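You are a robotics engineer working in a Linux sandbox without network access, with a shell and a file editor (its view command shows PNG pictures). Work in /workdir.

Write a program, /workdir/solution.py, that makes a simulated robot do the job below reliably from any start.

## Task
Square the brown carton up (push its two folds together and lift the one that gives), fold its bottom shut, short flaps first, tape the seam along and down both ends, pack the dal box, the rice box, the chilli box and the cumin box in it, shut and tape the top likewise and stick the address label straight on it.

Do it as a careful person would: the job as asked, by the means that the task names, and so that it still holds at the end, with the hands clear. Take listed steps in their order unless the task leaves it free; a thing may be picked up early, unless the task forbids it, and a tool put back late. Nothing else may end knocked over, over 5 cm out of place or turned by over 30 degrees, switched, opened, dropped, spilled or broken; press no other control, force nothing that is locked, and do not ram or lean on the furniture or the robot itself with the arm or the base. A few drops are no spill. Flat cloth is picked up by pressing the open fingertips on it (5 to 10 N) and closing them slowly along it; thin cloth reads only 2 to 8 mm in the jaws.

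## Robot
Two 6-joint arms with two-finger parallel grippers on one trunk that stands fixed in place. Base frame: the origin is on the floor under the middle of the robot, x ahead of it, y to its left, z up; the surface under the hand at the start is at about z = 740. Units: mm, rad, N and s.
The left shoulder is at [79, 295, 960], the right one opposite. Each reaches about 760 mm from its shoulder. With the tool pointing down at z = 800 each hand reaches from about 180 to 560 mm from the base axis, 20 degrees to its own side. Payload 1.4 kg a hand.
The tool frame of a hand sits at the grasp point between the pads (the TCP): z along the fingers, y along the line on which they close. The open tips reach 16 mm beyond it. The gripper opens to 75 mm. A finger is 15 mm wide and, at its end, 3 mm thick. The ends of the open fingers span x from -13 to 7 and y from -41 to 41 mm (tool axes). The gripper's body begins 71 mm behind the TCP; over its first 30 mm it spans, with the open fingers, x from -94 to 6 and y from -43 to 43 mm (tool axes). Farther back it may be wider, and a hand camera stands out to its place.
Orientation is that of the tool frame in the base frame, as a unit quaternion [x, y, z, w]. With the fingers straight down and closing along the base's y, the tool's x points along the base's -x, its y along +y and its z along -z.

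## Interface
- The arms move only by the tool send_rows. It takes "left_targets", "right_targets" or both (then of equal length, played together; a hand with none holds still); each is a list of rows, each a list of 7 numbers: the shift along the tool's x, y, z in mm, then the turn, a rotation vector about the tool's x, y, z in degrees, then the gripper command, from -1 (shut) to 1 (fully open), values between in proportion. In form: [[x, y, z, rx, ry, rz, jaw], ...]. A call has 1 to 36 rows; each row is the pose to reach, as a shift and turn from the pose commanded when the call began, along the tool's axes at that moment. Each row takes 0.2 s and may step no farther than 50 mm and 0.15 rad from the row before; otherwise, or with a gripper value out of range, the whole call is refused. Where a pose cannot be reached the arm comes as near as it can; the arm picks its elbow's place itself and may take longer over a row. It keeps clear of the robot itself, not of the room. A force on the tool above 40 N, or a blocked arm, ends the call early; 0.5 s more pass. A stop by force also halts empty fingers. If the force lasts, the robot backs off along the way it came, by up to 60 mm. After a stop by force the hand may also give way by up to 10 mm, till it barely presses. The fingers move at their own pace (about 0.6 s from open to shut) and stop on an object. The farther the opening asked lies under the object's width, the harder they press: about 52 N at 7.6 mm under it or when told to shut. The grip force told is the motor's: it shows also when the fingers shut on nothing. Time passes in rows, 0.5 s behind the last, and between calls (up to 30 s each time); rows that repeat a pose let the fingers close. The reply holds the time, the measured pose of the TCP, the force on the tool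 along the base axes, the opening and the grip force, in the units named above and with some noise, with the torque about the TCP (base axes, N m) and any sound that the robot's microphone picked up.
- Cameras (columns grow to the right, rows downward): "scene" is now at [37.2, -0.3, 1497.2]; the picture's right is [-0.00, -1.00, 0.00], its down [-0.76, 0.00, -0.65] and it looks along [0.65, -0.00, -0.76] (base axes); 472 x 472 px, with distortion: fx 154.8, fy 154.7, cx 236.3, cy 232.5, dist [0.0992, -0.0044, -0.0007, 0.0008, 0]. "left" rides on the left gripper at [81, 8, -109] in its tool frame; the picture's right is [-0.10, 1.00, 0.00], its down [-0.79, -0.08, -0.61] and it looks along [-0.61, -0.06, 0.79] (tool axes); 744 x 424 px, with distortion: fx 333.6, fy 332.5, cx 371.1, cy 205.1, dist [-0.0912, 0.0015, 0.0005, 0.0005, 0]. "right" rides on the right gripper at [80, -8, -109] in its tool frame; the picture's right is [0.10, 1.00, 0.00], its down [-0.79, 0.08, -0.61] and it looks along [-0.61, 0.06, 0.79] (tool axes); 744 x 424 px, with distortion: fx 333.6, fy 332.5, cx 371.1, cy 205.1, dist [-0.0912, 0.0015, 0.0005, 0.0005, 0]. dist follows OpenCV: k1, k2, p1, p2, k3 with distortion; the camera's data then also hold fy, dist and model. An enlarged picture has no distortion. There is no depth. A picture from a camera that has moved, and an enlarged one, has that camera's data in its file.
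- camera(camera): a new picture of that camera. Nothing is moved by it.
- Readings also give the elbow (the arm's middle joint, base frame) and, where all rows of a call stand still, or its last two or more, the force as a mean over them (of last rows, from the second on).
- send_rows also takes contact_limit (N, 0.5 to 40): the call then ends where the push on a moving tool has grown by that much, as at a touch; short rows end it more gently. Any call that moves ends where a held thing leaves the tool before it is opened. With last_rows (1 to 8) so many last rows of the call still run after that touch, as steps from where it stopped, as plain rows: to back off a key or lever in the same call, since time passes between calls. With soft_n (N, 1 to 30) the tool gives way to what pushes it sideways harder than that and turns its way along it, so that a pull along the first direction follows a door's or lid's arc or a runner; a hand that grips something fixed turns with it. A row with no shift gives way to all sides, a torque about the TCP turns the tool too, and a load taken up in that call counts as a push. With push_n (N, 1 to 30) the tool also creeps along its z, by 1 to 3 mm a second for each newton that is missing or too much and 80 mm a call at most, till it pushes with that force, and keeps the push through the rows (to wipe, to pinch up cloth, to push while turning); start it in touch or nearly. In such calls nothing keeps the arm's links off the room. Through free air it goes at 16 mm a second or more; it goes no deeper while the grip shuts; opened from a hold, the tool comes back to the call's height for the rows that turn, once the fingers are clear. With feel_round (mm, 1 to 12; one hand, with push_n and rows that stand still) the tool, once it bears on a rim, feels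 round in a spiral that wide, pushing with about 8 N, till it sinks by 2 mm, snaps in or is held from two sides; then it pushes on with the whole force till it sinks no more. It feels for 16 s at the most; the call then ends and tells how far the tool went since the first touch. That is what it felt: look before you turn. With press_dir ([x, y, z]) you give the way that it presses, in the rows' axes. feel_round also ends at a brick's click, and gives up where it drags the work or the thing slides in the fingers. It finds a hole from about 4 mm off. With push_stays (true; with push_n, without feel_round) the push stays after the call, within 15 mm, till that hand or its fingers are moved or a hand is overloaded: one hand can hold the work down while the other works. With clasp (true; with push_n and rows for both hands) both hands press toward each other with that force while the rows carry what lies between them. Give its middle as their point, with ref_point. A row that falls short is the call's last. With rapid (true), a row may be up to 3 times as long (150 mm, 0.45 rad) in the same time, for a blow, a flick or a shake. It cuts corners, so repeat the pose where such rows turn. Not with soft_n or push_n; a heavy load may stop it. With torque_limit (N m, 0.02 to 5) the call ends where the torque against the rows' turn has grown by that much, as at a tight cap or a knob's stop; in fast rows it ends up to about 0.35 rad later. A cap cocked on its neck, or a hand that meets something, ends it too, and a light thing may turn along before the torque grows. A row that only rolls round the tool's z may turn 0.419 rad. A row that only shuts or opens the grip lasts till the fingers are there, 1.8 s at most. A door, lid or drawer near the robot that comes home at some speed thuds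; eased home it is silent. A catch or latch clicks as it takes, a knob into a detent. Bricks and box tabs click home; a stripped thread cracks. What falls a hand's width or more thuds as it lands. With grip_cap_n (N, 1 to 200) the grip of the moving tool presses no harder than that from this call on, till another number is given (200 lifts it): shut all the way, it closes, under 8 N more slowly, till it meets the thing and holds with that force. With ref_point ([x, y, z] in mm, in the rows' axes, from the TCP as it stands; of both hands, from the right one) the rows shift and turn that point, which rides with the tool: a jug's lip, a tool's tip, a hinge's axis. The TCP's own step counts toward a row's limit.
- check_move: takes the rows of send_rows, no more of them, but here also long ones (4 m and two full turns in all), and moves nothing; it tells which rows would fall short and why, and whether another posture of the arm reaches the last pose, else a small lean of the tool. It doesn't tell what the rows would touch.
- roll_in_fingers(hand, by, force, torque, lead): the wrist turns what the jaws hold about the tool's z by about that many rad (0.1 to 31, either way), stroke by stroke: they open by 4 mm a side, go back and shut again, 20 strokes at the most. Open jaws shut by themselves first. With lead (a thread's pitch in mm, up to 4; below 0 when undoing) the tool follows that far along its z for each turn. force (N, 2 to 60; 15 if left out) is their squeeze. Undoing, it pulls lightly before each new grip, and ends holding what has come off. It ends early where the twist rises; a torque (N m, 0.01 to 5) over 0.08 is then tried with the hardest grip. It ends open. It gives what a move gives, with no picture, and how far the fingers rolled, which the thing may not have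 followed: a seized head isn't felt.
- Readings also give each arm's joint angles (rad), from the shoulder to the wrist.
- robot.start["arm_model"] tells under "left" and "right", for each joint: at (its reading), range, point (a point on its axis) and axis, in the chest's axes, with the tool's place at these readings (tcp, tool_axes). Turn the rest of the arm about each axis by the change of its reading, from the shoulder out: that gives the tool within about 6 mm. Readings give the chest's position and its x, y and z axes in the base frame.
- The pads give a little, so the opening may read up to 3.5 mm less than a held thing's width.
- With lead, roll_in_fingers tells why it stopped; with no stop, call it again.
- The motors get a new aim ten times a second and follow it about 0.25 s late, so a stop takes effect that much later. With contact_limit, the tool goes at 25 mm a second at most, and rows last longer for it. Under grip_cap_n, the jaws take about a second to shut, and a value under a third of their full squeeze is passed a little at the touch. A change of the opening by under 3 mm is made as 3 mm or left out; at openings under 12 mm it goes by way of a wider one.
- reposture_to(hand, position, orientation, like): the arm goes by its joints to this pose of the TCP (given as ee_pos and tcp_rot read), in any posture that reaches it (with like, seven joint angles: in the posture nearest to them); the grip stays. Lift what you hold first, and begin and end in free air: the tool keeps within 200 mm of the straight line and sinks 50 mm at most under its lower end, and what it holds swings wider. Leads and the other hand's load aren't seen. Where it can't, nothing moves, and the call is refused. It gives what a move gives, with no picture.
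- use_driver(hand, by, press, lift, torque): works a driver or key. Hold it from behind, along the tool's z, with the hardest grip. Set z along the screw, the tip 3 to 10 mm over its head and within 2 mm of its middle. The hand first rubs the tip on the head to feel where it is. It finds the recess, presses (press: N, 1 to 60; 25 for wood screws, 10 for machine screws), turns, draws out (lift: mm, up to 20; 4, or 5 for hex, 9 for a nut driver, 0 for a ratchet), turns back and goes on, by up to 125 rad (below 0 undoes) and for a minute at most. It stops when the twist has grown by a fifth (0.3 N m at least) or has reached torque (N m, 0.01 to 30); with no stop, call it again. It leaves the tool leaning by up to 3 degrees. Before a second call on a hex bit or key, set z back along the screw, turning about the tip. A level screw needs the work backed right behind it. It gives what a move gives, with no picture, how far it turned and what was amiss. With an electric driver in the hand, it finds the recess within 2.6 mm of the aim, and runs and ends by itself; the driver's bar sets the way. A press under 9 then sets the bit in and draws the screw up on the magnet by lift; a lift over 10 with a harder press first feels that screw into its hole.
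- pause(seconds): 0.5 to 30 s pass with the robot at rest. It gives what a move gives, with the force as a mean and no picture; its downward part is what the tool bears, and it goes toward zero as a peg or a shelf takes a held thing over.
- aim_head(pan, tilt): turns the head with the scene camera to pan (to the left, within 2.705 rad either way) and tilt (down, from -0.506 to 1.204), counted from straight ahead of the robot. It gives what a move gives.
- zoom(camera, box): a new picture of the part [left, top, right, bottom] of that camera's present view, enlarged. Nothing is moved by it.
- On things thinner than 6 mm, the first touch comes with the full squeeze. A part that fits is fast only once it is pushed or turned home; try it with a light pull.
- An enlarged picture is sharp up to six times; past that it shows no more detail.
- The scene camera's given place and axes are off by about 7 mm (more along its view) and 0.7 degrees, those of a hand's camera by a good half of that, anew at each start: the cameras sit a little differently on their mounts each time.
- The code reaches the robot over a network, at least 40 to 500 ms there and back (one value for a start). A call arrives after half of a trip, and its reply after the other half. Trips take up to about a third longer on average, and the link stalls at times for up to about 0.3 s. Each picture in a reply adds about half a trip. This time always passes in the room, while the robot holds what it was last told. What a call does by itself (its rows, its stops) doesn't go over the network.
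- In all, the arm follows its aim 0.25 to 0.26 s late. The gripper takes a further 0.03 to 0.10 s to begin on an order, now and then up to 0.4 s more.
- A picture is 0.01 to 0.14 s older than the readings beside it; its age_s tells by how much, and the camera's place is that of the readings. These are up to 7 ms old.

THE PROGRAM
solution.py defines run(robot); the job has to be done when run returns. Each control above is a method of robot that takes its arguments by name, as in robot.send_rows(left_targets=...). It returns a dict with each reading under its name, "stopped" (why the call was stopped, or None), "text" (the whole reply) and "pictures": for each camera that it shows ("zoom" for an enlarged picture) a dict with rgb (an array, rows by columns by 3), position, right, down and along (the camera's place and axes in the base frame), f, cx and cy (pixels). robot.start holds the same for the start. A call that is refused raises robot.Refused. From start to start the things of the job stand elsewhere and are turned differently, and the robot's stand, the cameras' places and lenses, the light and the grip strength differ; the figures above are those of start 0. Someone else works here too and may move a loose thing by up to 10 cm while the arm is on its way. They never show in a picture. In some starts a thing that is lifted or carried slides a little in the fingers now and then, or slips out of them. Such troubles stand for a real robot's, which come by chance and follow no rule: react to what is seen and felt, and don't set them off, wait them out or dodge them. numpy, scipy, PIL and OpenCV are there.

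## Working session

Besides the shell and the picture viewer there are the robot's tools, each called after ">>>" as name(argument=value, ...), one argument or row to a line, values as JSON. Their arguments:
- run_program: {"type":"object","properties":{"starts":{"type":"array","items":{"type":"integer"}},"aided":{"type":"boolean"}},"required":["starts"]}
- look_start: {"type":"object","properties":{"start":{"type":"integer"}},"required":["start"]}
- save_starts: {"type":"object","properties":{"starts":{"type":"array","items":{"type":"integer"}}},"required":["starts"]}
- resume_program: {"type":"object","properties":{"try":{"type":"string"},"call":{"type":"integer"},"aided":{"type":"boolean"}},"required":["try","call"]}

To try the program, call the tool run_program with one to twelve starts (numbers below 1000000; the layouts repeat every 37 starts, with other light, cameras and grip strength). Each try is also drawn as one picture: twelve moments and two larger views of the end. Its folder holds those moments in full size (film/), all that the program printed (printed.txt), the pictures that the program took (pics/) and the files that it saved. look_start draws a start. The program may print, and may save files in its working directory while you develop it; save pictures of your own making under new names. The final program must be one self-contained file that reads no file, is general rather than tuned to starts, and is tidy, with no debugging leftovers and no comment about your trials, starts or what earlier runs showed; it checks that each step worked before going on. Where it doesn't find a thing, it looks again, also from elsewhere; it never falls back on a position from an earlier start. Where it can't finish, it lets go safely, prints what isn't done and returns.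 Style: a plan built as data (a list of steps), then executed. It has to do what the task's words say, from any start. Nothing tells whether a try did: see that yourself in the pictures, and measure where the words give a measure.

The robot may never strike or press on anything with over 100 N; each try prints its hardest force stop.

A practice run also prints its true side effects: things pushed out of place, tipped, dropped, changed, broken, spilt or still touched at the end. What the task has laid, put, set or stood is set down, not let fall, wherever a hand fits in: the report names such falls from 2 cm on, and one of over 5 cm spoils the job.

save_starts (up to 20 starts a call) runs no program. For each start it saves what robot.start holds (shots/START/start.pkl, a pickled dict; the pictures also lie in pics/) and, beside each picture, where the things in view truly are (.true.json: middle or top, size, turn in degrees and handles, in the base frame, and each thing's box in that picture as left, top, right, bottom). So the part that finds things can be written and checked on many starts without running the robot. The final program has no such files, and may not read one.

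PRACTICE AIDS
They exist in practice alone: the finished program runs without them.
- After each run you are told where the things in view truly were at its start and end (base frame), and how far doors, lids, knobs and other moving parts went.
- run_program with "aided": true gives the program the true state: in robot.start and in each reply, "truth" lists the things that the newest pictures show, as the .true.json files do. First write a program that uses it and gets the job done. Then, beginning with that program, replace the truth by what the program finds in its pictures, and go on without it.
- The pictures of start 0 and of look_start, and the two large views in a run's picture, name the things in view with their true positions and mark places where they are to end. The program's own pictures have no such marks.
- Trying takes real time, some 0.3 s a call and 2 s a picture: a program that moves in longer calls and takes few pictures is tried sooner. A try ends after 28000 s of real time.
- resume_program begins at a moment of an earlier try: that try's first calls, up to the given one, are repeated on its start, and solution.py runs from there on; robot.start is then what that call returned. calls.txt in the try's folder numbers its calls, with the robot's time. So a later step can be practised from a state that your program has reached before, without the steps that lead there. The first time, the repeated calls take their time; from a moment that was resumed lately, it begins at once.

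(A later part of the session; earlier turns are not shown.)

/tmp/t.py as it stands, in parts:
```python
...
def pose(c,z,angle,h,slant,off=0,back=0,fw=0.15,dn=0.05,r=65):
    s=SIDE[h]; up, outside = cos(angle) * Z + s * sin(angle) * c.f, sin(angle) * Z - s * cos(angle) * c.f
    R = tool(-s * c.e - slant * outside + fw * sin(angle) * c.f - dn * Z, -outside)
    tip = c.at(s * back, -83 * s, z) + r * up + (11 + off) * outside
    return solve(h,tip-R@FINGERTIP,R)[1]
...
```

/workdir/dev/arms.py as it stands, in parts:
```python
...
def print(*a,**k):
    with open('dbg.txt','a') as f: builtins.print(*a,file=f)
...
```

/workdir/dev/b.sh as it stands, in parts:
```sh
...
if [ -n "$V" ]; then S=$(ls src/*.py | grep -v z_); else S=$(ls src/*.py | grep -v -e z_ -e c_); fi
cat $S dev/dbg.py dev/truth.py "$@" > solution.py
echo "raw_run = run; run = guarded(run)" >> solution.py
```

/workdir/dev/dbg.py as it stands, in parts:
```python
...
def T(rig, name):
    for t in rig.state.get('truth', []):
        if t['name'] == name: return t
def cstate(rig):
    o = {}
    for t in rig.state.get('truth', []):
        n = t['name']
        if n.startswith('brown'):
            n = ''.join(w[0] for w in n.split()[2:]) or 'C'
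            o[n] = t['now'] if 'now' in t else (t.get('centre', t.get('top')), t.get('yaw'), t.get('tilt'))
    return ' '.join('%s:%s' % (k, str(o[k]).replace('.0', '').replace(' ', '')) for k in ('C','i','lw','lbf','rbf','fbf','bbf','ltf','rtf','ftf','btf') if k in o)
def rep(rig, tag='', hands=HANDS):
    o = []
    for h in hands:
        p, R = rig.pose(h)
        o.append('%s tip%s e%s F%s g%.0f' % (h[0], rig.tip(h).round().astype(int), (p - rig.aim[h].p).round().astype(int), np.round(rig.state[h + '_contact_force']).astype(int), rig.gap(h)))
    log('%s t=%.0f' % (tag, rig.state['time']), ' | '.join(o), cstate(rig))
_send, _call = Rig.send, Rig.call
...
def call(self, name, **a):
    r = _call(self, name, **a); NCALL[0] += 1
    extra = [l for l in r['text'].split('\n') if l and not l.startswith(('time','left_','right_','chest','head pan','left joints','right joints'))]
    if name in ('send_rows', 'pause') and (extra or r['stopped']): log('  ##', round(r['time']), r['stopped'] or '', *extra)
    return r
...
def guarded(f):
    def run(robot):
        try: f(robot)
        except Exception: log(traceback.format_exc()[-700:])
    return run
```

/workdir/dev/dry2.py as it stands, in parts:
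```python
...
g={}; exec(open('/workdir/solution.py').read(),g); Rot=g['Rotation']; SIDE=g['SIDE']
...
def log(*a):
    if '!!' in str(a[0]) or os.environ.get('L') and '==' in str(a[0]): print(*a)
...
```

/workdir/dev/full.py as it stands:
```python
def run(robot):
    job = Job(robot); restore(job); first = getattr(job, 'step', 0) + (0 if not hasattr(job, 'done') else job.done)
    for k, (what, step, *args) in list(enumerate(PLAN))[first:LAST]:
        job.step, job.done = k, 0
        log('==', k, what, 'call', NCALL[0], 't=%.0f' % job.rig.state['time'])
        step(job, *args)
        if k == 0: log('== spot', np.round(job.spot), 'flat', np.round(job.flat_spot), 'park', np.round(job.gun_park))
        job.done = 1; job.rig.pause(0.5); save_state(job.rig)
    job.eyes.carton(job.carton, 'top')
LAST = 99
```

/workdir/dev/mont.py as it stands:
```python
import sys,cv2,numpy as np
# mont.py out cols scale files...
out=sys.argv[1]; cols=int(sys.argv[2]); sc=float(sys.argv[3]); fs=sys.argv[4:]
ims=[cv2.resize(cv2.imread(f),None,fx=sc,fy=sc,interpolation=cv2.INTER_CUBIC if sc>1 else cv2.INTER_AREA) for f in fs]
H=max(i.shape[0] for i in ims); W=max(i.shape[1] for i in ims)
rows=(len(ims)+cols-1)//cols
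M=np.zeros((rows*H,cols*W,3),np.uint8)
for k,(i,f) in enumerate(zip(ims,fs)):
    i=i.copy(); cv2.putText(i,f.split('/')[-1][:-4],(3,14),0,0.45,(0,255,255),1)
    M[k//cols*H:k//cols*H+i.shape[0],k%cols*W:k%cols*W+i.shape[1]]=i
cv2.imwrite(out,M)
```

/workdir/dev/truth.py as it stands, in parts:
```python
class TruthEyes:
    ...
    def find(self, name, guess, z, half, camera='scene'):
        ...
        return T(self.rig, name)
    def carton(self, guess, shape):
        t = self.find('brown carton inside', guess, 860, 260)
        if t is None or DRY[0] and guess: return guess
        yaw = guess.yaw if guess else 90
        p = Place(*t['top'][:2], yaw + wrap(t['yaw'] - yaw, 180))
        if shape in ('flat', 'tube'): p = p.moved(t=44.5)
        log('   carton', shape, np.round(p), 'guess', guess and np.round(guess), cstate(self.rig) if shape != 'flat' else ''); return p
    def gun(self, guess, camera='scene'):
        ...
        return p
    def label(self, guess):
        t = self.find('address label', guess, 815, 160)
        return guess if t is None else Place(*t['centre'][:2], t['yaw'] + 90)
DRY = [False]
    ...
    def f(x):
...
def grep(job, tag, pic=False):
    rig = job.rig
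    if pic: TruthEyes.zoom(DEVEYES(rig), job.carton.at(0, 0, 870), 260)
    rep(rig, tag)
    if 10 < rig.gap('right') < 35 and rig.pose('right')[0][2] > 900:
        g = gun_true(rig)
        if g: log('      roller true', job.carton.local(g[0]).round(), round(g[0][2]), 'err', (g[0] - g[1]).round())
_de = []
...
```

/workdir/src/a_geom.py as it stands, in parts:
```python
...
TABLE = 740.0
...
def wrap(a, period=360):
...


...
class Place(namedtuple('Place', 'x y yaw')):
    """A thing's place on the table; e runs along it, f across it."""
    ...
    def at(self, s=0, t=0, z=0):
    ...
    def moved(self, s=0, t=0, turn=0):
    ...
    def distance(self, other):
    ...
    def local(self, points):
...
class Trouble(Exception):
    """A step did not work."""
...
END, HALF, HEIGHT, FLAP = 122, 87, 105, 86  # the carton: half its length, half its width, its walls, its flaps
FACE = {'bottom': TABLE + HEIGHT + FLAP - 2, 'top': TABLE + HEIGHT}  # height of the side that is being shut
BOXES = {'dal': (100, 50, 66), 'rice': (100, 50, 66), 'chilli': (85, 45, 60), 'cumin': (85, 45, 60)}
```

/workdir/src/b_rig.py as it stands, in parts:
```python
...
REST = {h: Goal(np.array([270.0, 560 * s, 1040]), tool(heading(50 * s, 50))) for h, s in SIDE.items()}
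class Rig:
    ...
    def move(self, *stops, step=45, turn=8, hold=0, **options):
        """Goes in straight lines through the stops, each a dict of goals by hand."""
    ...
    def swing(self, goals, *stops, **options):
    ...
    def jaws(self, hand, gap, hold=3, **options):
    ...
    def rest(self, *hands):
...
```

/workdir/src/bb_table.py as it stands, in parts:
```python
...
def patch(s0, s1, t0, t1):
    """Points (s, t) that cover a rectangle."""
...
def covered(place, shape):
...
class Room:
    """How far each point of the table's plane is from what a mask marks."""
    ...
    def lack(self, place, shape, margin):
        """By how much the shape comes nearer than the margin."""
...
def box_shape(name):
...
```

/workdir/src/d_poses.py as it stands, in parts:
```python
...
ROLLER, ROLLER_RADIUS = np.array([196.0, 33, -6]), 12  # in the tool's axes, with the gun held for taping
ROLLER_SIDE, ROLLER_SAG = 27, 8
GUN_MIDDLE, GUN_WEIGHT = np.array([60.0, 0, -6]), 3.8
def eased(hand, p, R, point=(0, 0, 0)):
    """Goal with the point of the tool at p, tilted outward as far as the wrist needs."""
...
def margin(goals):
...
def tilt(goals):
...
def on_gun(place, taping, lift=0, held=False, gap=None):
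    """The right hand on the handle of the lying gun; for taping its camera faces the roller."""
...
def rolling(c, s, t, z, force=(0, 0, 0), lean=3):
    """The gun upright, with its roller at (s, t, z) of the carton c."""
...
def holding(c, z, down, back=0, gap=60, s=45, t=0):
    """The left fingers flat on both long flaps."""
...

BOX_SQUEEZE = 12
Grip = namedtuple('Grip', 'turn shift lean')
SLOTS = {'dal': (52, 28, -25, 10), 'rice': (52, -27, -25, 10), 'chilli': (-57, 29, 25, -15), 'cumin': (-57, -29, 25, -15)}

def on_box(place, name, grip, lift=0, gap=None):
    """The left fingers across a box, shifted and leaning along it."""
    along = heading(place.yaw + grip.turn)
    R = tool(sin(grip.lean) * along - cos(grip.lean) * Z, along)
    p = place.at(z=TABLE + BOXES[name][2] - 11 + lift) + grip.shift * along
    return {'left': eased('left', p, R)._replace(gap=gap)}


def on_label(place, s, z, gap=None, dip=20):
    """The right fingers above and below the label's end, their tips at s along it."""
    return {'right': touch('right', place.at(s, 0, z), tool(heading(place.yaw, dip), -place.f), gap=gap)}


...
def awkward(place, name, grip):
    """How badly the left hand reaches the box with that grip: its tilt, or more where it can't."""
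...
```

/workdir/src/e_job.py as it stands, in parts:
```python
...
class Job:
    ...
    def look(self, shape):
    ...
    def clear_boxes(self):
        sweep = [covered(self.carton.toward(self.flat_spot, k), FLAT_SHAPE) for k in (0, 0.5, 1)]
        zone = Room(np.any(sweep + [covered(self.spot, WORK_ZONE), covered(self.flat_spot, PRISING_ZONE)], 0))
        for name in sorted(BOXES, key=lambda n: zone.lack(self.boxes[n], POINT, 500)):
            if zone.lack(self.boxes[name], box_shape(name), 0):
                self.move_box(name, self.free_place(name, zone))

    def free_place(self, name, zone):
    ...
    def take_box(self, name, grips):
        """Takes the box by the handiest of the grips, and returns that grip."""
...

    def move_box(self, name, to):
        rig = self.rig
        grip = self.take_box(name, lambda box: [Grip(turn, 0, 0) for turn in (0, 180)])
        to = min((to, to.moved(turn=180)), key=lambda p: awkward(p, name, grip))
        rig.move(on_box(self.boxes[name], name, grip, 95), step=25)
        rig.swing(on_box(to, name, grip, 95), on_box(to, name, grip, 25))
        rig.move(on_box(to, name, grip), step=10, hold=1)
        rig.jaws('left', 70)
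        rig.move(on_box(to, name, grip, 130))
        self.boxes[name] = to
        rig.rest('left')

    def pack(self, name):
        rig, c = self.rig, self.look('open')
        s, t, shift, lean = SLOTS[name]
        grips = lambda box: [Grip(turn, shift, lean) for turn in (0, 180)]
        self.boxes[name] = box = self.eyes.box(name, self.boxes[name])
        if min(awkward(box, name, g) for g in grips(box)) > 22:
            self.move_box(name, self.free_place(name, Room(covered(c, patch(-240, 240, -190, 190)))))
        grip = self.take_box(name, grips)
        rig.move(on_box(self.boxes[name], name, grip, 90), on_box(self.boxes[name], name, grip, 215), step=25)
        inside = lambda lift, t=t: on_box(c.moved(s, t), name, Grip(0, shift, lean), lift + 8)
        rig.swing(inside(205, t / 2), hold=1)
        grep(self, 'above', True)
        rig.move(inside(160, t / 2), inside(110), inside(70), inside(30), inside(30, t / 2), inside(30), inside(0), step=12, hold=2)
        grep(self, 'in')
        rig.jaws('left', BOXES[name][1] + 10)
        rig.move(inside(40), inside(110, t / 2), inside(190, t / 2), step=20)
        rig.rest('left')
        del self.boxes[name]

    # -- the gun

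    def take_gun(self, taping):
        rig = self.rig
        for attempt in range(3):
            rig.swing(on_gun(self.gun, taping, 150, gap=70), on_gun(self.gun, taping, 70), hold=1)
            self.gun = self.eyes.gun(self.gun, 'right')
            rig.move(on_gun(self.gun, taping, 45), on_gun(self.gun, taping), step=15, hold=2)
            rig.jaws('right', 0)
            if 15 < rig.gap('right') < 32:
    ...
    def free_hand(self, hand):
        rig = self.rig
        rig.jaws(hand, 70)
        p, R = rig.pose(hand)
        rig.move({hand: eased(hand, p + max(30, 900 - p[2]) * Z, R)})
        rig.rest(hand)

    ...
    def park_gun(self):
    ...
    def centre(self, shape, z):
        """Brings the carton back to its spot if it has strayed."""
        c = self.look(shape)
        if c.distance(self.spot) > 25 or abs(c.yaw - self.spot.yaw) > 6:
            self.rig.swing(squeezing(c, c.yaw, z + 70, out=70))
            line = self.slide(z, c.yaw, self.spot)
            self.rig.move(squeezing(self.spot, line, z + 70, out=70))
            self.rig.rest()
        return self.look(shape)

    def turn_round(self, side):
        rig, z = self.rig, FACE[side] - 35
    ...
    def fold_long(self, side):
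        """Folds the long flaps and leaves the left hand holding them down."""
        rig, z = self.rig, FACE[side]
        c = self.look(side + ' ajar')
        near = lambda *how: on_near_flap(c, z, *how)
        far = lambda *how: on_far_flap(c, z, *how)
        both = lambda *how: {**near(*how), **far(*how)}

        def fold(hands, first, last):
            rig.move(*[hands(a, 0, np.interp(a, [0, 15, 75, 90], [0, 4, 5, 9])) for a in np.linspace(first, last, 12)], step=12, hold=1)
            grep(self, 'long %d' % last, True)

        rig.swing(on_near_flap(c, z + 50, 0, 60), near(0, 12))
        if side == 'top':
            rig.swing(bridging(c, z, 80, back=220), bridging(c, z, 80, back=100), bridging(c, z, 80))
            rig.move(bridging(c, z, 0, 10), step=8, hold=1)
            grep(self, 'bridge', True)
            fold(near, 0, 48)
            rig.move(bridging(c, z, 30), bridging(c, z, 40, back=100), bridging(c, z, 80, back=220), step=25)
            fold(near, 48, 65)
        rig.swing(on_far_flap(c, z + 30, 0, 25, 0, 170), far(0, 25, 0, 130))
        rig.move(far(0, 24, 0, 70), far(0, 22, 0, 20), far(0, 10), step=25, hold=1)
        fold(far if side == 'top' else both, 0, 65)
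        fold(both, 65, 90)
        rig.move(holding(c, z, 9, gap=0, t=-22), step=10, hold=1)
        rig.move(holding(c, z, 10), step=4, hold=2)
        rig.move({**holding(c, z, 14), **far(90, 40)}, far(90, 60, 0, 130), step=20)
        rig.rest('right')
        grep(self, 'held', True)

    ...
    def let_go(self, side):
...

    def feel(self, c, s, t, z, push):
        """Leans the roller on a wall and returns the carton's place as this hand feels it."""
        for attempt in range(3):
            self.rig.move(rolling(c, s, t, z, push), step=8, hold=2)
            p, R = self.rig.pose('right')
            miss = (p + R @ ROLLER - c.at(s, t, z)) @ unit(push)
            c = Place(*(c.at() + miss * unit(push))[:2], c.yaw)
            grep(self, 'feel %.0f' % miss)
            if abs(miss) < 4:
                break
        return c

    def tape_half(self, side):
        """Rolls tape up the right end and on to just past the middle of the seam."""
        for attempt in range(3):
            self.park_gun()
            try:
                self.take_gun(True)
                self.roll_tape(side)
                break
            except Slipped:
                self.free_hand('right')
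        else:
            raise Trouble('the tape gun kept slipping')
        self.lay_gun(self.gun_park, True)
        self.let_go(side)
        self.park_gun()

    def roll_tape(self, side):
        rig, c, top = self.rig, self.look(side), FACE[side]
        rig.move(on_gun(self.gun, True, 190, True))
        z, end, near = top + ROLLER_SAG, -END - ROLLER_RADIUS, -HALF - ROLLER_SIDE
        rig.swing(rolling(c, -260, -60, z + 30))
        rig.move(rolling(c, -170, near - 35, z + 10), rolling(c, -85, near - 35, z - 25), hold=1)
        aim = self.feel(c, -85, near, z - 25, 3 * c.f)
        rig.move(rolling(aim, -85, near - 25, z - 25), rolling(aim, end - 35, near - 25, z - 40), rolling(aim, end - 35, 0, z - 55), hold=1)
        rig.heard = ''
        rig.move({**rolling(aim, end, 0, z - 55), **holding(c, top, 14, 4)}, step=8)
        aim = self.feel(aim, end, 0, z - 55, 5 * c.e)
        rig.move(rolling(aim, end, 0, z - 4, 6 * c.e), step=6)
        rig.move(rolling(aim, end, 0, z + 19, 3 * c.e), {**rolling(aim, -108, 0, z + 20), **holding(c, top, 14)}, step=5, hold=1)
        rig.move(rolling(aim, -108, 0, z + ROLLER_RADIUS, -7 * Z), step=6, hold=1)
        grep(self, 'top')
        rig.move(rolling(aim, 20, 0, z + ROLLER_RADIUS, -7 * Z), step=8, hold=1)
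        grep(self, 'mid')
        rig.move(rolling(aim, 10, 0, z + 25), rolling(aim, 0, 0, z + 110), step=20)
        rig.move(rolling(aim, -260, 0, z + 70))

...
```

```bash
cd /workdir; d=$(ls -d runs/* | tail -1); cut -c1-250 $d/dbg.txt
```

```text
== 0 find the things call 0 t=0
   carton flat [461. 168. 100.] guess None 
   gun [393.0, -345.0, 769.0] 4.0 0 guess None
== spot [448.  41.  93.] flat [447.  66.  93.] park [ 372. -432.   39.]
== 1 make room call 5 t=8
== 2 lay the flat carton ready call 39 t=74
   carton flat [461. 168. 100.] guess [461. 168. 100.] 
   carton flat [446.  76.  95.] guess [447.  66.  93.] 
== 3 square the carton up call 61 t=122
   carton flat [446.  76.  95.] guess [446.  76.  95.] 
prised t=134 l tip[435 195 741] e[11 26 -6] F[-1  7  4] g0 | r tip[ 465 -201  804] e[ 12 -37 -18] F[  1 -10   0] g0 C:([446,77,748],-85,3) i:([401,78,834],-85,None) lw:13.9 lbf:0 rbf:0 fbf:0 bbf:0 ltf:0 ftf:0
bent t=147 l tip[421 331 898] e[-2 -3 -2] F[ 0 -1  0] g0 | r tip[443  65 870] e[ 4 13 26] F[-1 -1  5] g0 C:([449,63,742],-84,0) i:([404,59,828],-84,None) lw:135 lbf:0 rbf:0 fbf:0 bbf:0 ftf:0 btf:-1
== 4 lay the tape gun ready call 72 t=156
== 5 stand the carton bottom up call 74 t=158
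   carton tube [449.  64.  95.] guess [448.  61.  95.] C:([449,64,742],-85,0) i:([405,60,828],-85,None)
   carton tube [449.  64.  95.] guess [449.  64.  95.] C:([449,64,742],-85,0) i:([405,60,828],-85,None)
clasped t=170 l tip[435 181 832] e[11 19 -8] F[-2  6  0] g0 | r tip[460 -56 837] e[ 20 -22  -3] F[ 1 -9  1] g50 C:([448,58,743],-84,0) i:([404,53,829],-84,None) lw:91.7 lbf:0 rbf:0 bbf:0 ltf:0 rtf:0 btf:-1
rolled t=177 l tip[436 158 920] e[ 8 15 -6] F[-2  6 -1] g0 | r tip[457 -79 922] e[ 16 -18  -3] F[ 1 -7  0] g50 C:([349,45,919],-82,90) i:([435,57,964],-82,None) lw:77.1 lbf:0 rbf:0 fbf:0 ltf:0 rtf:0 btf:-1
down t=180 l tip[439 158 878] e[11 15  2] F[-1  6  2] g0 | r tip[458 -79 876] e[ 18 -18   1] F[ 1 -9  1] g50 C:([351,46,876],-82,90) i:([437,57,921],-82,None) lw:76.7 lbf:0 rbf:0 fbf:0 ltf:0 rtf:0 btf:-0.3
== 6 fold the short flaps of the bottom call 88 t=191
   carton stand [436.  57.  98.] guess [448.  41.  93.] C:([350,46,876],-82,90) i:([436,57,921],-82,None) lbf:0
   carton stand [436.  57.  98.] guess [436.  57.  98.] C:([350,46,876],-82,90) i:([436,57,921],-82,None) lbf:0
short t=214 l tip[422 151 874] e[  9 -18   8] F[ 0 -2  1] g0 | r tip[450 -26 885] e[ 2 32 20] F[0 6 4] g0 C:([358,57,877],-86,90) i:([444,64,921],-86,None) lw:87.2 lbf:151 rbf:151 fbf:-1.5 bbf:-1.5 ltf:0 rtf:0
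== 7 fold the long flaps of the bottom call 96 t=225
   carton bottom ajar [444.  61.  94.] guess [436.  57.  98.] C:([358,54,876],-86,90) i:([444,61,921],-86,None)
long 65 t=242 l tip[412  74 959] e[  3 -10  20] F[-5  1  2] g0 | r tip[484  44 979] e[24  4 40] F[4 2 7] g0 C:([335,58,876],-92,90) i:([422,55,921],-92,None) lw:87.7 lbf:91.9 rbf:92.1 fbf:64 bbf:35.5 ftf:2.6 btf:-1.2
long 90 t=246 l tip[419  84 925] e[ 24 -12  38] F[-1  0  7] g0 | r tip[471  41 946] e[27 16 66] F[1 1 7] g0 C:([334,58,876],-92,90) i:([420,55,921],-92,None) lw:87.7 lbf:91.9 rbf:92.1 fbf:90.3 bbf:78.9 ltf:0 ftf:3.4 btf:-2
held t=259 l tip[439 105 928] e[ 30 -19  56] F[ 0  0 11] g60 | r tip[ 278 -569 1030] e[0 0 0] F[ 2 -2  2] g0 C:([335,58,876],-92,90) i:([422,55,921],-92,None) lw:87.7 lbf:91.9 rbf:92.1 fbf:90.3 bbf:87.4 ltf:0 ftf:2.2 btf:-0.8
== 8 tape one end and half the seam of the bottom call 110 t=260
   carton bottom [422.  55.  88.] guess [444.  61.  94.] C:([335,58,876],-92,90) i:([422,55,921],-92,None) lw:87.7 lbf:91.9 rbf:92.1 fbf:90.3 bbf:87.3 ltf:0 btf:-0.8
feel 1 t=284 l tip[439 105 928] e[ 30 -18  56] F[ 1 -1 11] g60 | r tip[ 325  -53 1116] e[ -4  -1 -15] F[-3 -1 -4] g22 C:([345,57,876],-92,90) i:([432,54,921],-92,None) lw:87.7 lbf:91.9 rbf:92.1 fbf:90.3 bbf:87.5 ltf:0 ftf:-3.2
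      roller true [ -88. -108.] 915 err [ 5. -4. -2.]
feel 25 t=290 l tip[416  92 930] e[ 23 -17  49] F[ 1  0 11] g60 | r tip[ 438  -91 1086] e[  0 -19 -52] F[-1 -3 -5] g22 C:([338,73,876],-91,90) i:([425,72,921],-91,None) lw:91.6 lbf:91.8 rbf:92.1 fbf:90.3 bbf:88.3 ftf:1.6
      roller true [-116.    2.] 883 err [ 3. -7. -4.]
  ## 292  heard: rip
feel 20 t=292 l tip[416  92 930] e[ 23 -17  49] F[ 0  0 12] g60 | r tip[ 438  -68 1086] e[  1 -21 -51] F[ 0 -4 -3] g22 C:([337,92,876],-90,90) i:([424,92,921],-90,None) lw:91.4 lbf:91.8 rbf:92 fbf:90.3 bbf:88.3 ftf:1.6
      roller true [-97.   2.] 882 err [ 1. -7. -5.]
feel 18 t=294 l tip[416  92 930] e[ 23 -17  49] F[ 0 -1 10] g60 | r tip[ 438  -49 1086] e[  0 -22 -51] F[ 0 -5 -5] g22 C:([336,109,876],-90,90) i:([423,110,921],-90,None) lw:91.4 lbf:91.8 rbf:92 fbf:90.3 bbf:88.3 ftf:1.6
      roller true [-80.   2.] 883 err [ 2. -9. -4.]
  ## 297  heard: rip, rip
  ## 302  heard: rip
top t=302 l tip[418  98 929] e[ 21 -21  54] F[ 1  0 11] g60 | r tip[ 441  -13 1143] e[ 0  2 19] F[-1  0  4] g22 C:([336,110,876],-90,90) i:([423,110,921],-90,None) lw:91.4 lbf:91.8 rbf:92.1 fbf:90.4 bbf:90.3 ftf:1.7
      roller true [-53.   2.] 941 err [ 4. -2. -1.]
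  ## 307  heard: rip, rip, rip
mid t=307 l tip[419 101 929] e[ 21 -18  53] F[-1  2 12] g60 | r tip[ 449   94 1145] e[  2 -19  22] F[ 1 -3  4] g22 C:([336,110,876],-90,90) i:([423,110,921],-90,None) lw:91.4 lbf:91.8 rbf:92.1 fbf:90.4 bbf:90.3 ftf:1.7
      roller true [37.  8.] 941 err [ 7. -6. -2.]
  ## 309  heard: snap
== 9 turn the carton round call 142 t=338
   carton bottom [423. 110.  90.] guess [422.  55.  88.] C:([336,110,876],-90,90) i:([423,110,921],-90,None) lw:91.4 lbf:91.8
   carton bottom [423. 110.  90.] guess [423. 110.  90.] C:([336,110,876],-90,90) i:([423,110,921],-90,None) lw:91.4 lbf:91.8 rbf:92.1 fbf:90.3 bbf:90.3 ltf:0 rtf:0
   carton bottom [422.  12. 132.] guess [448.  41. 135.] C:([357,-46,876],-48,90) i:([422,12,921],-48,None) lw:91.4 lbf:91.7 rbf:92.1 fbf:90.3 bbf:90.3 ltf:0 btf:0.4
   carton bottom [416.   8. 222.] guess [448.  41. 225.] C:([474,-56,876],42,90) i:([416,8,921],42,None) lw:91.4 lbf:91.7 rbf:92 fbf:90.3 bbf:90.3 ftf:1 btf:0.3
== 10 hold the bottom down call 165 t=388
   carton bottom [438.  42.  88.] guess [448.  41.  93.] C:([525,39,876],88,90) i:([438,42,921],88,None)
   carton bottom [438.  42.  88.] guess [438.  42.  88.] C:([525,39,876],88,90) i:([438,42,921],88,None)
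== 11 tape the other end and half of the bottom call 170 t=399
   carton bottom [438.  42.  88.] guess [438.  42.  88.] C:([525,39,876],88,90) i:([438,42,921],88,None) lbf:91.7 rbf:92 fbf:90.3 bbf:90.3 rtf:0 btf:0.3
feel 1 t=423 l tip[432  86 928] e[ 20 -21  56] F[ 0  0 12] g60 | r tip[ 341  -64 1116] e[ -4   0 -19] F[-2  0 -4] g22 C:([533,39,876],88,90) i:([446,42,921],88,None) lbf:91.7 rbf:92 fbf:90.3 bbf:90.3 rtf:0 btf:-4.5
      roller true [ -87. -110.] 915 err [ 3. -3. -1.]
  ## 430  heard: rip
feel 15 t=430 l tip[427  78 929] e[ 19 -18  51] F[ 0  0 11] g60 | r tip[ 454 -108 1085] e[  0 -23 -54] F[ 0 -5 -4] g22 C:([527,52,876],89,90) i:([440,54,921],89,None) lw:91.4 lbf:91.7 rbf:92 fbf:90.3 bbf:90.3 rtf:0
      roller true [-127.    1.] 881 err [ 0. -8. -4.]
feel 20 t=431 l tip[427  78 929] e[ 19 -18  51] F[ 1  0 11] g60 | r tip[ 455  -91 1088] e[  1 -21 -50] F[ 0 -4 -4] g22 C:([527,73,876],90,90) i:([440,73,921],90,None) lw:91.4 lbf:91.7 rbf:91.9 fbf:90.3 bbf:90.3 btf:-0
      roller true [-107.    4.] 885 err [ 2. -8. -4.]
feel 17 t=433 l tip[427  77 929] e[ 19 -18  51] F[ 1  0 12] g60 | r tip[ 455  -73 1086] e[  1 -23 -52] F[ 0 -4 -5] g22 C:([525,90,876],90,90) i:([439,90,921],90,None) lw:91.4 lbf:91.7 rbf:91.9 fbf:90.3 bbf:90.3 btf:0
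      roller true [-92.   5.] 882 err [ 4. -9. -4.]
  ## 436  heard: rip, rip
  ## 442  heard: snap
top t=442 l tip[432  86 929] e[ 20 -21  56] F[ 1  0 14] g60 | r tip[ 455  -40 1098] e[ -3   0 -23] F[ 0  2 -3] g22 C:([525,101,876],91,90) i:([439,100,921],91,None) lw:91.4 lbf:91.7 rbf:91.9 fbf:90.3 bbf:90.3 btf:0
      roller true [-92. -20.] 897 err [ 4. -5. -2.]
mid t=446 l tip[434  89 929] e[ 21 -18  56] F[ 0  1 14] g60 | r tip[ 465   36 1076] e[  3 -51 -44] F[-1 -9 -4] g22 C:([527,113,876],91,90) i:([440,112,921],91,None) lw:91.4 lbf:91.7 rbf:91.9 fbf:90.2 bbf:90.3 btf:-0.3
      roller true [-75. -23.] 889 err [  5. -11.  -2.]
  ## 448  heard: rip, snap
== 12 turn the carton over call 202 t=478
   carton bottom [441. 110.  90.] guess [438.  42.  88.] C:([528,111,876],90,90) i:([441,110,921],90,None) rbf:91.8
   carton bottom [442.  42.  91.] guess [448.  41.  93.] C:([528,43,876],91,90) i:([442,42,921],91,None)
clasped t=507 l tip[436 162 854] e[14 22 -9] F[-3  8  1] g1 | r tip[444 -78 859] e[ 18 -20  -4] F[ 0 -9 -1] g50 C:([528,45,877],92,90) i:([442,43,922],92,None) lw:91.4 lbf:91.7 rbf:91.8 fbf:90.2 bbf:90.3 ltf:0 rtf:0
rolled t=518 l tip[442 160 903] e[ 8 15 -5] F[-1  9 -2] g0 | r tip[448 -80 921] e[  3 -19  11] F[ 1 -9  2] g51 C:([349,30,906],96,95) lw:91.4 lbf:90.4 fbf:90.2 bbf:90.3 ltf:0 rtf:0 ftf:0.8 btf:0
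down t=522 l tip[439 161 805] e[ 5 15 -2] F[-3  8  1] g0 | r tip[449 -81 818] e[  4 -20   9] F[ 0 -8  1] g51 C:([350,28,804],97,94) lw:91.4 lbf:90 fbf:90.2 bbf:90.3 ltf:0.3 rtf:0 ftf:0.8 btf:0
== 13 pack the dal box call 223 t=533
above t=552 l tip[460  66 987] e[-5  0 -6] F[ 0  0 -3] g50 | r tip[ 280 -568 1030] e[2 2 1] F[0 0 0] g51 C:([340,-51,792],94,90) lw:91.4 lbf:90 rbf:90 bbf:90.3 ltf:0.3 rtf:1.8 ftf:0.7 btf:0
in t=559 l tip[476  58 851] e[  1 -10  64] F[-2  1 19] g50 | r tip[ 279 -568 1030] e[1 2 1] F[0 0 0] g51 C:([343,-110,792],89,90) i:([430,-112,748],89,None) lbf:90 rbf:90 bbf:90.3 rtf:35.7 ftf:0.7 btf:-2.2
== 14 pack the rice box call 239 t=571
   carton open [ 427. -114.   87.] guess [448.  41.  93.] C:([340,-109,792],87,90) i:([427,-114,748],87,None) lw:91.4 ltf:0.3
    rice [394.0, 489.0, 773.0] 180.0 0 guess [400 480   0]
above t=589 l tip[414 -91 983] e[ -7   3 -11] F[-2  3 -5] g50 | r tip[ 279 -568 1031] e[1 2 1] F[0 0 0] g51 C:([330,-136,792],89,90) i:([417,-138,748],89,None) lw:91.4 rbf:90 fbf:90.2 ltf:0.3 rtf:29.7 ftf:0.7 btf:-1.4
in t=595 l tip[406 -96 794] e[ 2 -6  6] F[-4  5  0] g50 | r tip[ 279 -568 1031] e[1 2 1] F[0 0 0] g51 C:([327,-97,792],86,90) i:([413,-103,748],86,None) lw:91.4 lbf:90 rbf:90 fbf:90.1 bbf:90.2 rtf:27.6 ftf:-0.2
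== 15 pack the chilli box call 254 t=608
   carton open [ 409. -104.   86.] guess [ 427. -114.   87.] C:([323,-98,792],86,90) i:([409,-104,748],86,None) lw:91.4 ltf:0.3
    chilli [440.0, 569.0, 770.0] 179.0 0 guess [440 560   0]
above t=627 l tip[ 421 -146  986] e[-3  2 -5] F[ 5 -5  2] g44 | r tip[ 279 -568 1031] e[1 2 1] F[-1  0 -1] g51 C:([323,-98,792],86,90) lw:91.4 lbf:89.9 fbf:90.1 bbf:90.2 ltf:0.3 rtf:27.8 ftf:-0.2 btf:-1.4
in t=634 l tip[ 440 -151  804] e[ 3 -4 20] F[ 0 -1  3] g44 | r tip[ 279 -568 1031] e[1 2 1] F[ 0 -1  0] g51 C:([323,-98,792],86,90) lw:91.4 lbf:89.9 rbf:89.9 fbf:90.1 bbf:90.2 ltf:-0.2 rtf:47.7 ftf:-0.2 btf:-1.4
== 16 pack the cumin box call 269 t=646
  ## 663 stopped in row 4 (left hand): the held thing left the tool; the commanded pose is now the measured one stopped in row 4 (left hand): the held thing left the tool; the commanded pose is now the measured one
^^^^^^^^^
  File "solution.py", line 596, in move_box
    rig.move(on_box(self.boxes[name], name, grip, 95), step=25)
    ~~~~~~~~^^^^^^^^^^^^^^^^^^^^^^^^^^^^^^^^^^^^^^^^^^^^^^^^^^^
  File "solution.py", line 207, in move
    self.send(rows[first:first + 36], options)
    ~~~~~~~~~^^^^^^^^^^^^^^^^^^^^^^^^^^^^^^^^^
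  File "solution.py", line 965, in send
    try: _send(self, rows, options)
         ~~~~~^^^^^^^^^^^^^^^^^^^^^
  File "solution.py", line 222, in send
    raise (Slipped if 'left the tool' in why else Trouble)('a move ended early: ' + why)
<run_path>.Slipped: a move ended early: stopped in row 4 (left hand): the held thing left the tool; the commanded pose is now the measured one
```

```bash
cd /workdir; d=runs/057_start24; ls $d/pics | tr '\n' ' ' | tail -c 700; echo; sed -n '216,236p' $d/calls.txt | cut -c1-60 | tr '\n' ';'; python3 dev/mont.py v/a.png 4 0.8 $(ls $d/pics/*.png | awk -F/ '{n=substr($4,1,3)+0; if (n>=200 && n<=240) print}' | head -8)
```

```text
om.json 215_zoom.png 241_zoom.json 241_zoom.png 243_zoom.json 243_zoom.png 252_zoom.json 252_zoom.png 259_zoom.json 259_zoom.png 266_zoom.json 266_zoom.png 267_scene.json 267_scene.png 268_zoom.json 268_zoom.png 269_zoom.json 269_zoom.png 271_left.json 271_left.png 276_zoom.json 276_zoom.png 283_zoom.json 283_zoom.png 284_zoom.json 284_zoom.png 285_zoom.json 285_zoom.png 287_left.json 287_left.png 292_zoom.json 292_zoom.png 299_zoom.json 299_zoom.png 300_zoom.json 300_zoom.png 301_zoom.json 301_zoom.png 303_left.json 303_left.png 309_zoom.json 309_zoom.png 315_zoom.json 315_zoom.png 316_scene.json 316_scene.png 317_zoom.json 317_zoom.png 318_zoom.json 318_zoom.png 320_left.json 320_left.png 
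216 517.1 s send_rows;217 518.1 s send_rows;218 518.3 s zoom;219 522.0 s send_rows;220 524.2 s send_rows;221 525.8 s send_rows;222 531.3 s send_rows;223 532.6 s pause;224 532.8 s zoom;225 533.2 s camera;226 533.6 s zoom;227 534.0 s zoom;228 537.8 s send_rows;229 538.1 s camera;230 540.4 s send_rows;231 543.7 s send_rows;232 546.3 s send_rows;233 552.5 s send_rows;234 552.7 s zoom;235 558.8 s send_rows;236 560.6 s send_rows;
```

View /workdir/v/a.png

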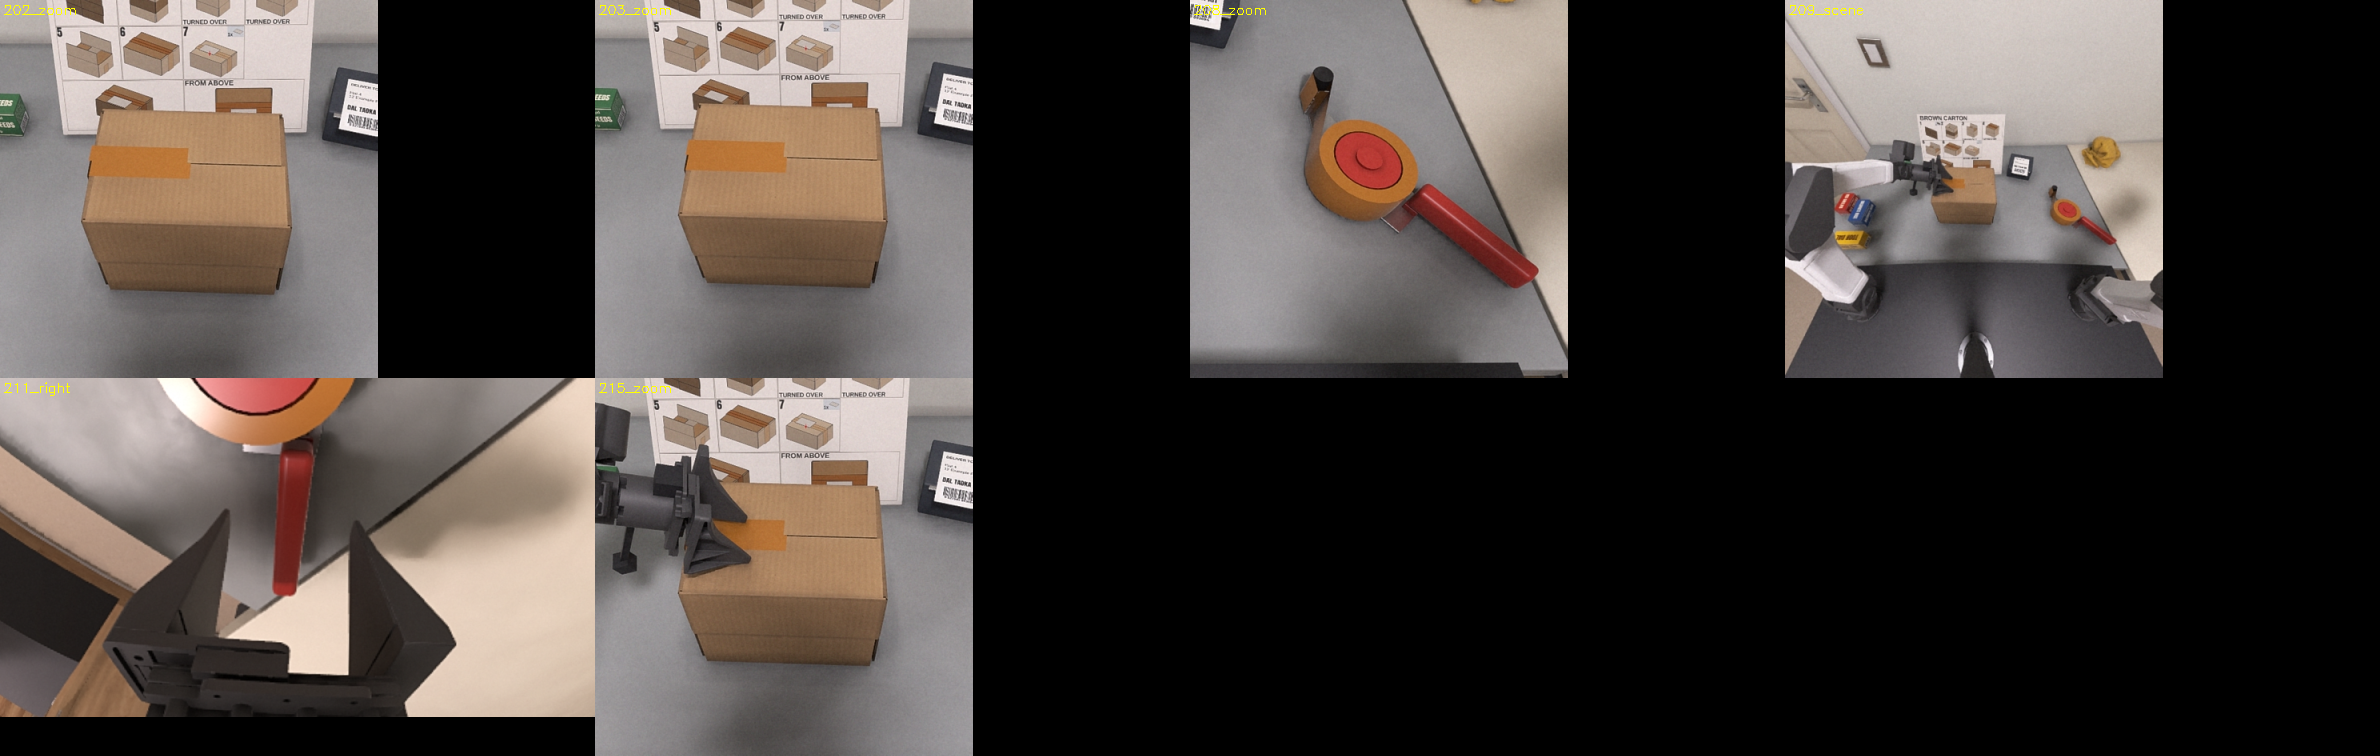

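```bash
cd /workdir; d=runs/057_start24/pics; python3 dev/mont.py v/a.png 4 0.7 $d/{243,259,266,276,283,292,299,315}_zoom.png
```

```text
(no output)
```

View /workdir/v/a.png

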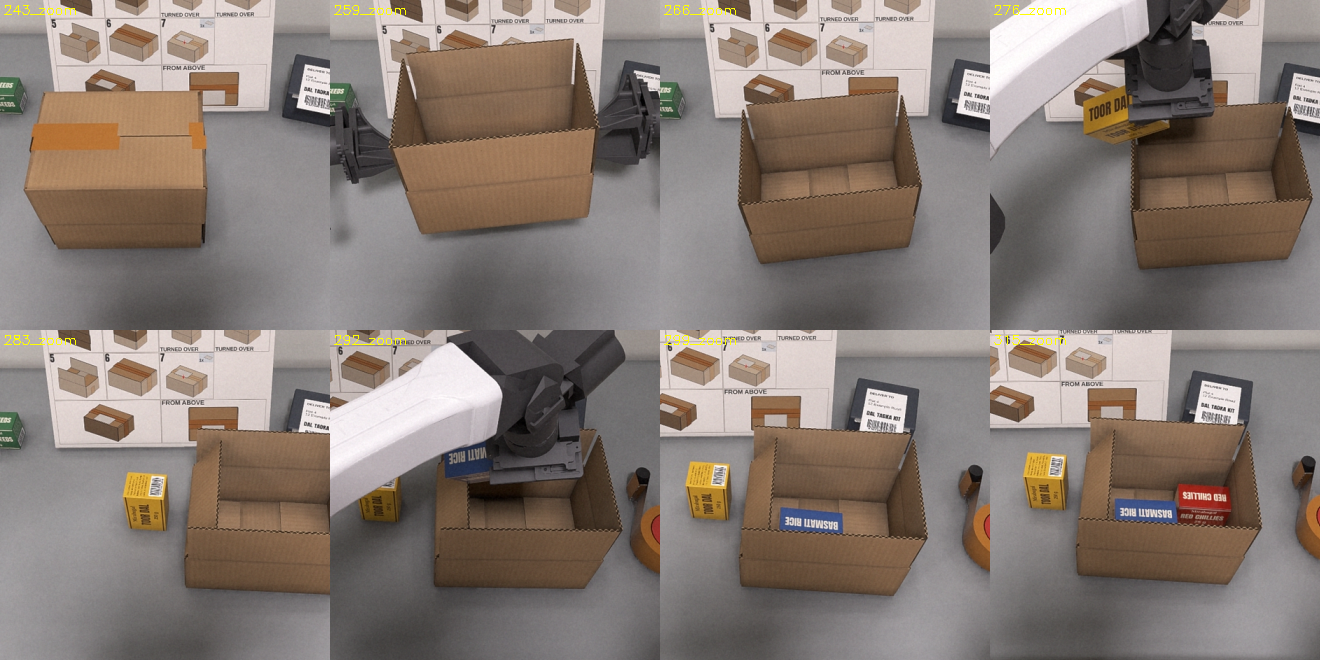

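```bash
cd /workdir
python3 - <<'E'
s=open('src/d_poses.py').read()
s=s.replace("ROLLER_SIDE, ROLLER_SAG = 27, 8","ROLLER_SIDE, ROLLER_SAG = 31, 8")
s=s.replace("BOX_SQUEEZE = 12","BOX_SQUEEZE = 18")
s=s.replace("SLOTS = {'dal': (52, 28, -25, 10), 'rice': (52, -27, -25, 10), 'chilli': (-57, 29, 25, -15), 'cumin': (-57, -29, 25, -15)}","SLOTS = {'dal': (52, 28, -19, 12), 'rice': (52, -27, -19, 12), 'chilli': (-56, 29, 22, -16), 'cumin': (-56, -29, 22, -16)}")
a=s.index("    p = place.at(z=TABLE + BOXES[name][2] - 11"); b=s.index("def on_label")
s=s[:a]+'''    half = BOXES[name][2] / 2
    middle = R.T @ (-grip.shift * along - (half - 13) * Z)
    return {'left': eased('left', place.at(z=TABLE + half + lift), R, middle)._replace(gap=gap)}


'''+s[b:]
open('src/d_poses.py','w').write(s)

s=open('src/e_job.py').read()
a=s.index("    def move_box(self"); b=s.index("    # -- the gun")
s=s[:a]+'''    def move_box(self, name, to):
        rig = self.rig
        grip = self.take_box(name, lambda box: [Grip(turn, 0, 0) for turn in (0, 180)])
        to = min((to, to.moved(turn=180)), key=lambda p: awkward(p, name, grip))
        rig.move(on_box(self.boxes[name], name, grip, 100), step=25)
        rig.swing(on_box(to, name, grip, 100), on_box(to, name, grip, 25))
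        rig.move(on_box(to, name, grip), step=10, hold=1)
        rig.jaws('left', 70)
        rig.move(on_box(to, name, grip, 130))
        self.boxes[name] = to
        rig.rest('left')

    def pack(self, name):
        """Brings the box where it can be gripped for its slot, puts it in and sees that it is there."""
        _, _, shift, lean = SLOTS[name]
        grips = lambda box: [Grip(turn, shift, lean) for turn in (0, 180)]
        for attempt in range(6):
            c = self.centre('open', FACE['top'] - 35)
            if self.eyes.packed(name, c):
                del self.boxes[name]
                return
            self.boxes[name] = box = self.eyes.box(name, self.boxes[name])
            try:
                if attempt < 2 and min(awkward(box, name, g) for g in grips(box)) > 26:
                    self.move_box(name, self.free_place(name, Room(covered(c, patch(-240, 240, -190, 190)))))
                else:
                    self.put_in(name, self.take_box(name, grips))
            except Slipped:
                self.free_hand('left')
        raise Trouble('the %s box is not in the carton' % name)

    def put_in(self, name, grip):
        rig, box = self.rig, self.boxes[name]
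        s, t = SLOTS[name][:2]
        rig.move(on_box(box, name, grip, 60), on_box(box, name, grip, 160), on_box(box, name, grip, 255), step=25)
        c = self.look('open')
        inside = lambda lift, t=t: on_box(c.moved(s - (lift > 150) * s / 3, t), name, grip._replace(turn=0), lift + 8)
        rig.swing(inside(250, t / 2), hold=1)
        grep(self, 'above', True)
        rig.move(inside(200, t / 2), inside(160, t / 2), inside(110), inside(70), inside(30), inside(30, t / 2), inside(30), inside(0), step=12, hold=2)
        grep(self, 'in')
        rig.jaws('left', BOXES[name][1] + 10)
        rig.move(inside(40), inside(110, t / 2), inside(160, t / 2), inside(200, t / 2), step=20)
        rig.rest('left')

'''+s[b:]
s=s.replace("""            if zone.lack(self.boxes[name], box_shape(name), 0):
                self.move_box(name, self.free_place(name, zone))
""","""            for attempt in range(4):
                if not zone.lack(self.boxes[name], box_shape(name), 0):
                    break
                try:
                    self.move_box(name, self.free_place(name, zone))
                    break
                except Slipped:
                    self.free_hand('left')
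                    self.boxes[name] = self.eyes.box(name, self.boxes[name])
""")
s=s.replace("max(30, 900 - p[2]) * Z","max(30, (990 if self.carton.distance(Place(*p)) < 150 else 900) - p[2]) * Z")
s=s.replace("np.interp(a, [0, 15, 75, 90], [0, 4, 5, 9])","np.interp(a, [0, 15, 75, 90], [0, 6, 6, 10])")
s=s.replace("""        fold(both, 65, 90)
""","""        fold(both, 65, 90)
        c = self.look(side)
""")
a=s.index("    def feel(self"); b=s.index("    def tape_half")
s=s[:a]+'''    def felt(self, c, s, t, z, along):
        """The carton's place as the roller, which leans on a wall, feels it."""
        p, R = self.rig.pose('right')
        miss = (p + R @ ROLLER - c.at(s, t, z)) @ along
        grep(self, 'felt %.0f' % miss)
        return Place(*(c.at() + miss * along)[:2], c.yaw)

'''+s[b:]
a=s.index("        rig.move(on_gun(self.gun, True, 190, True))"); b=s.index("        grep(self, 'top')")
s=s[:a]+'''        z, end, near = top + ROLLER_SAG, -END - ROLLER_RADIUS, -HALF - ROLLER_SIDE
        rig.move({**on_gun(self.gun, True, 190, True), **holding(c, top, 22)})
        rig.swing(rolling(c, -260, -60, z + 30))
        rig.move(rolling(c, -170, near - 35, z + 10), rolling(c, -85, near - 35, z - 25), hold=1)
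        rig.move(rolling(c, -85, near, z - 25, 2.5 * c.f), step=8, hold=2)
        c = self.felt(c, -85, near, z - 25, c.f)
        rig.move(rolling(c, -85, near - 25, z - 25), rolling(c, end - 35, near - 25, z - 40), rolling(c, end - 35, 0, z - 55), hold=1)
        rig.heard = ''
        rig.move({**rolling(c, end, 0, z - 55, 6 * c.e), **holding(c, top, 22, 2)}, step=8, hold=1)
        grep(self, 'wall')
        rig.move(rolling(c, end, 0, z - 8, 6 * c.e), step=6, hold=1)
        aim = self.felt(c, end, 0, z - 8, c.e)
        rig.move(rolling(aim, end, 0, z, 5 * c.e), rolling(aim, end, 0, z + 19, 2 * c.e),
                 {**rolling(aim, -112, 0, z + 20), **holding(aim, top, 14)}, step=5, hold=1)
        rig.move(rolling(aim, -112, 0, z + ROLLER_RADIUS, -7 * Z), step=6, hold=1)
'''+s[b:]
s=s.replace("rolling(aim, 20, 0, z + ROLLER_RADIUS, -7 * Z)","rolling(aim, 14, 0, z + ROLLER_RADIUS, -7 * Z)")
s=s.replace("""        return self.look(shape)

    def turn_round""","""            c = self.look(shape)
        return c

    def turn_round""")
s=s.replace("""        self.let_go(side)
        self.park_gun()""","""        self.let_go(side)
        self.park_gun()
        grep(self, 'taped', True)""")
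open('src/e_job.py','w').write(s)

s=open('dev/truth.py').read()
s=s.replace("""        if t is None or DRY[0] and guess: return guess
        yaw = guess.yaw if guess else 90
""","""        if DRY[0] and guess: return guess
        if t is None:
            t = T(self.rig, 'brown carton')
            if t is None: log('   carton not listed'); return guess
            p = Place(*t['centre'][:2], t['yaw']); t = dict(yaw=p.yaw, top=min((p.moved(t=k * 86.5 * (shape not in ('flat', 'tube')) - 44.5 * (shape in ('flat', 'tube')) * np.sign(p.f[0])) for k in (1, -1)), key=guess.distance))
        yaw = guess.yaw if guess else 90
""")
s=s.replace("log('   carton', shape, np.round(p), 'guess', guess and np.round(guess), cstate(self.rig) if shape != 'flat' else ''); return p","""if not guess or p.distance(guess) > 3: log('   carton', shape, np.round(p), 'guess', guess and np.round(guess))
        return p""")
s=s.replace("    def label(self","""    def packed(self, name, c):
        if DRY[0]: DRY.append(name); return DRY.count(name) > 2
        t = T(self.rig, name + ' box') or self.find(name + ' box', c, 800, 200)
        if t and c.distance(Place(*t['centre'])) < 110: log('   packed', name, c.local(t['centre']).round(), t['centre'][2], round(wrap(t['yaw'] - c.yaw, 180)), t['tilt']); return True
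        return t is None
    def label(self""")
s=s.replace("job.carton.local(g[0]).round(), round(g[0][2])","truec(job).local(g[0]).round(), round(g[0][2])")
s+='''def truec(job):
    t = T(job.rig, 'brown carton inside')
    return Place(*t['top'][:2], job.carton.yaw + wrap(t['yaw'] - job.carton.yaw, 180)) if t else job.carton
'''
open('dev/truth.py','w').write(s)
s=open('dev/dbg.py').read()
s=s.replace("for k in ('C','i','lw','lbf','rbf','fbf','bbf','ltf','rtf','ftf','btf') if k in o)","for k in (('i',) if 'i' in o else ('C',)) + ('lw','lbf','rbf','fbf','bbf','ltf','rtf','ftf','btf') if k in o and (k in 'iC' or min(abs(o[k]), abs(o[k] - 90)) > 2.2))")
s=s.replace("        p, R = rig.pose(h)\n        o.append","        p, R = rig.pose(h)\n        if np.linalg.norm(p - REST[h].p) < 30: continue\n        o.append")
s=s.replace("and (extra or r['stopped']): log('  ##', round(r['time']), r['stopped'] or '', *extra)","and (extra or r['stopped']): log('  ##', round(r['time']), ' '.join(extra)[:70])")
s=s.replace("format_exc()[-700:]","format_exc()[-300:]")
open('dev/dbg.py','w').write(s)
E
cat > dev/boxpath.py <<'E'
exec(open('/workdir/dev/lab.py').read())
c=Place(448,41,93)
for n in ('dal','chilli'):
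    s,t,sh,ln=SLOTS[n]; g=Grip(0,sh,ln); p0,R0,_=on_box(c,n,g)['left']; L,W,H=BOXES[n]
    K=(np.array([c.at(a*L/2,b*W/2,740+k*H) for a in(1,-1) for b in (1,-1) for k in (0,1)])-p0)@R0
    for lift in (250,200,160,110):
        G=on_box(c.moved(s-(lift>150)*s/3,t/2 if lift>150 else t),n,g,lift+8); P=G['left'].p+K@G['left'].R.T; q=c.local(P)
        print(n,lift,round(tilt(G)),round(margin(G)),'low',P[:,2].min().round(),q.min(0).round(),q.max(0).round())
E
python3 dev/boxpath.py; dev/b.sh dev/full.py; L=1 S=24 python3 dev/dry2.py 2>&1 | grep -v -e '^== [0-9]' -e 'low 7[12]' -e 'near [12]. ..fold_long' | cut -c1-170
```

```text
dal 250 23 4 low 983.0 [-21. -21.] [91. 49.]
dal 200 18 7 low 937.0 [-20. -18.] [89. 46.]
dal 160 13 5 low 901.0 [-18. -15.] [87. 43.]
dal 110 11 5 low 856.0 [1. 1.] [103.  55.]
chilli 250 28 9 low 988.0 [-85. -14.] [10. 43.]
chilli 200 20 5 low 944.0 [-82. -10.] [ 7. 39.]
chilli 160 18 8 low 906.0 [-81.  -9.] [ 6. 38.]
chilli 110 18 9 low 856.0 [-99.   5.] [-13.  53.]
== spot [448.  41.  93.] flat [447.  66.  93.] park [ 372. -432.   39.]
dry ok 1068 s 340 calls
```

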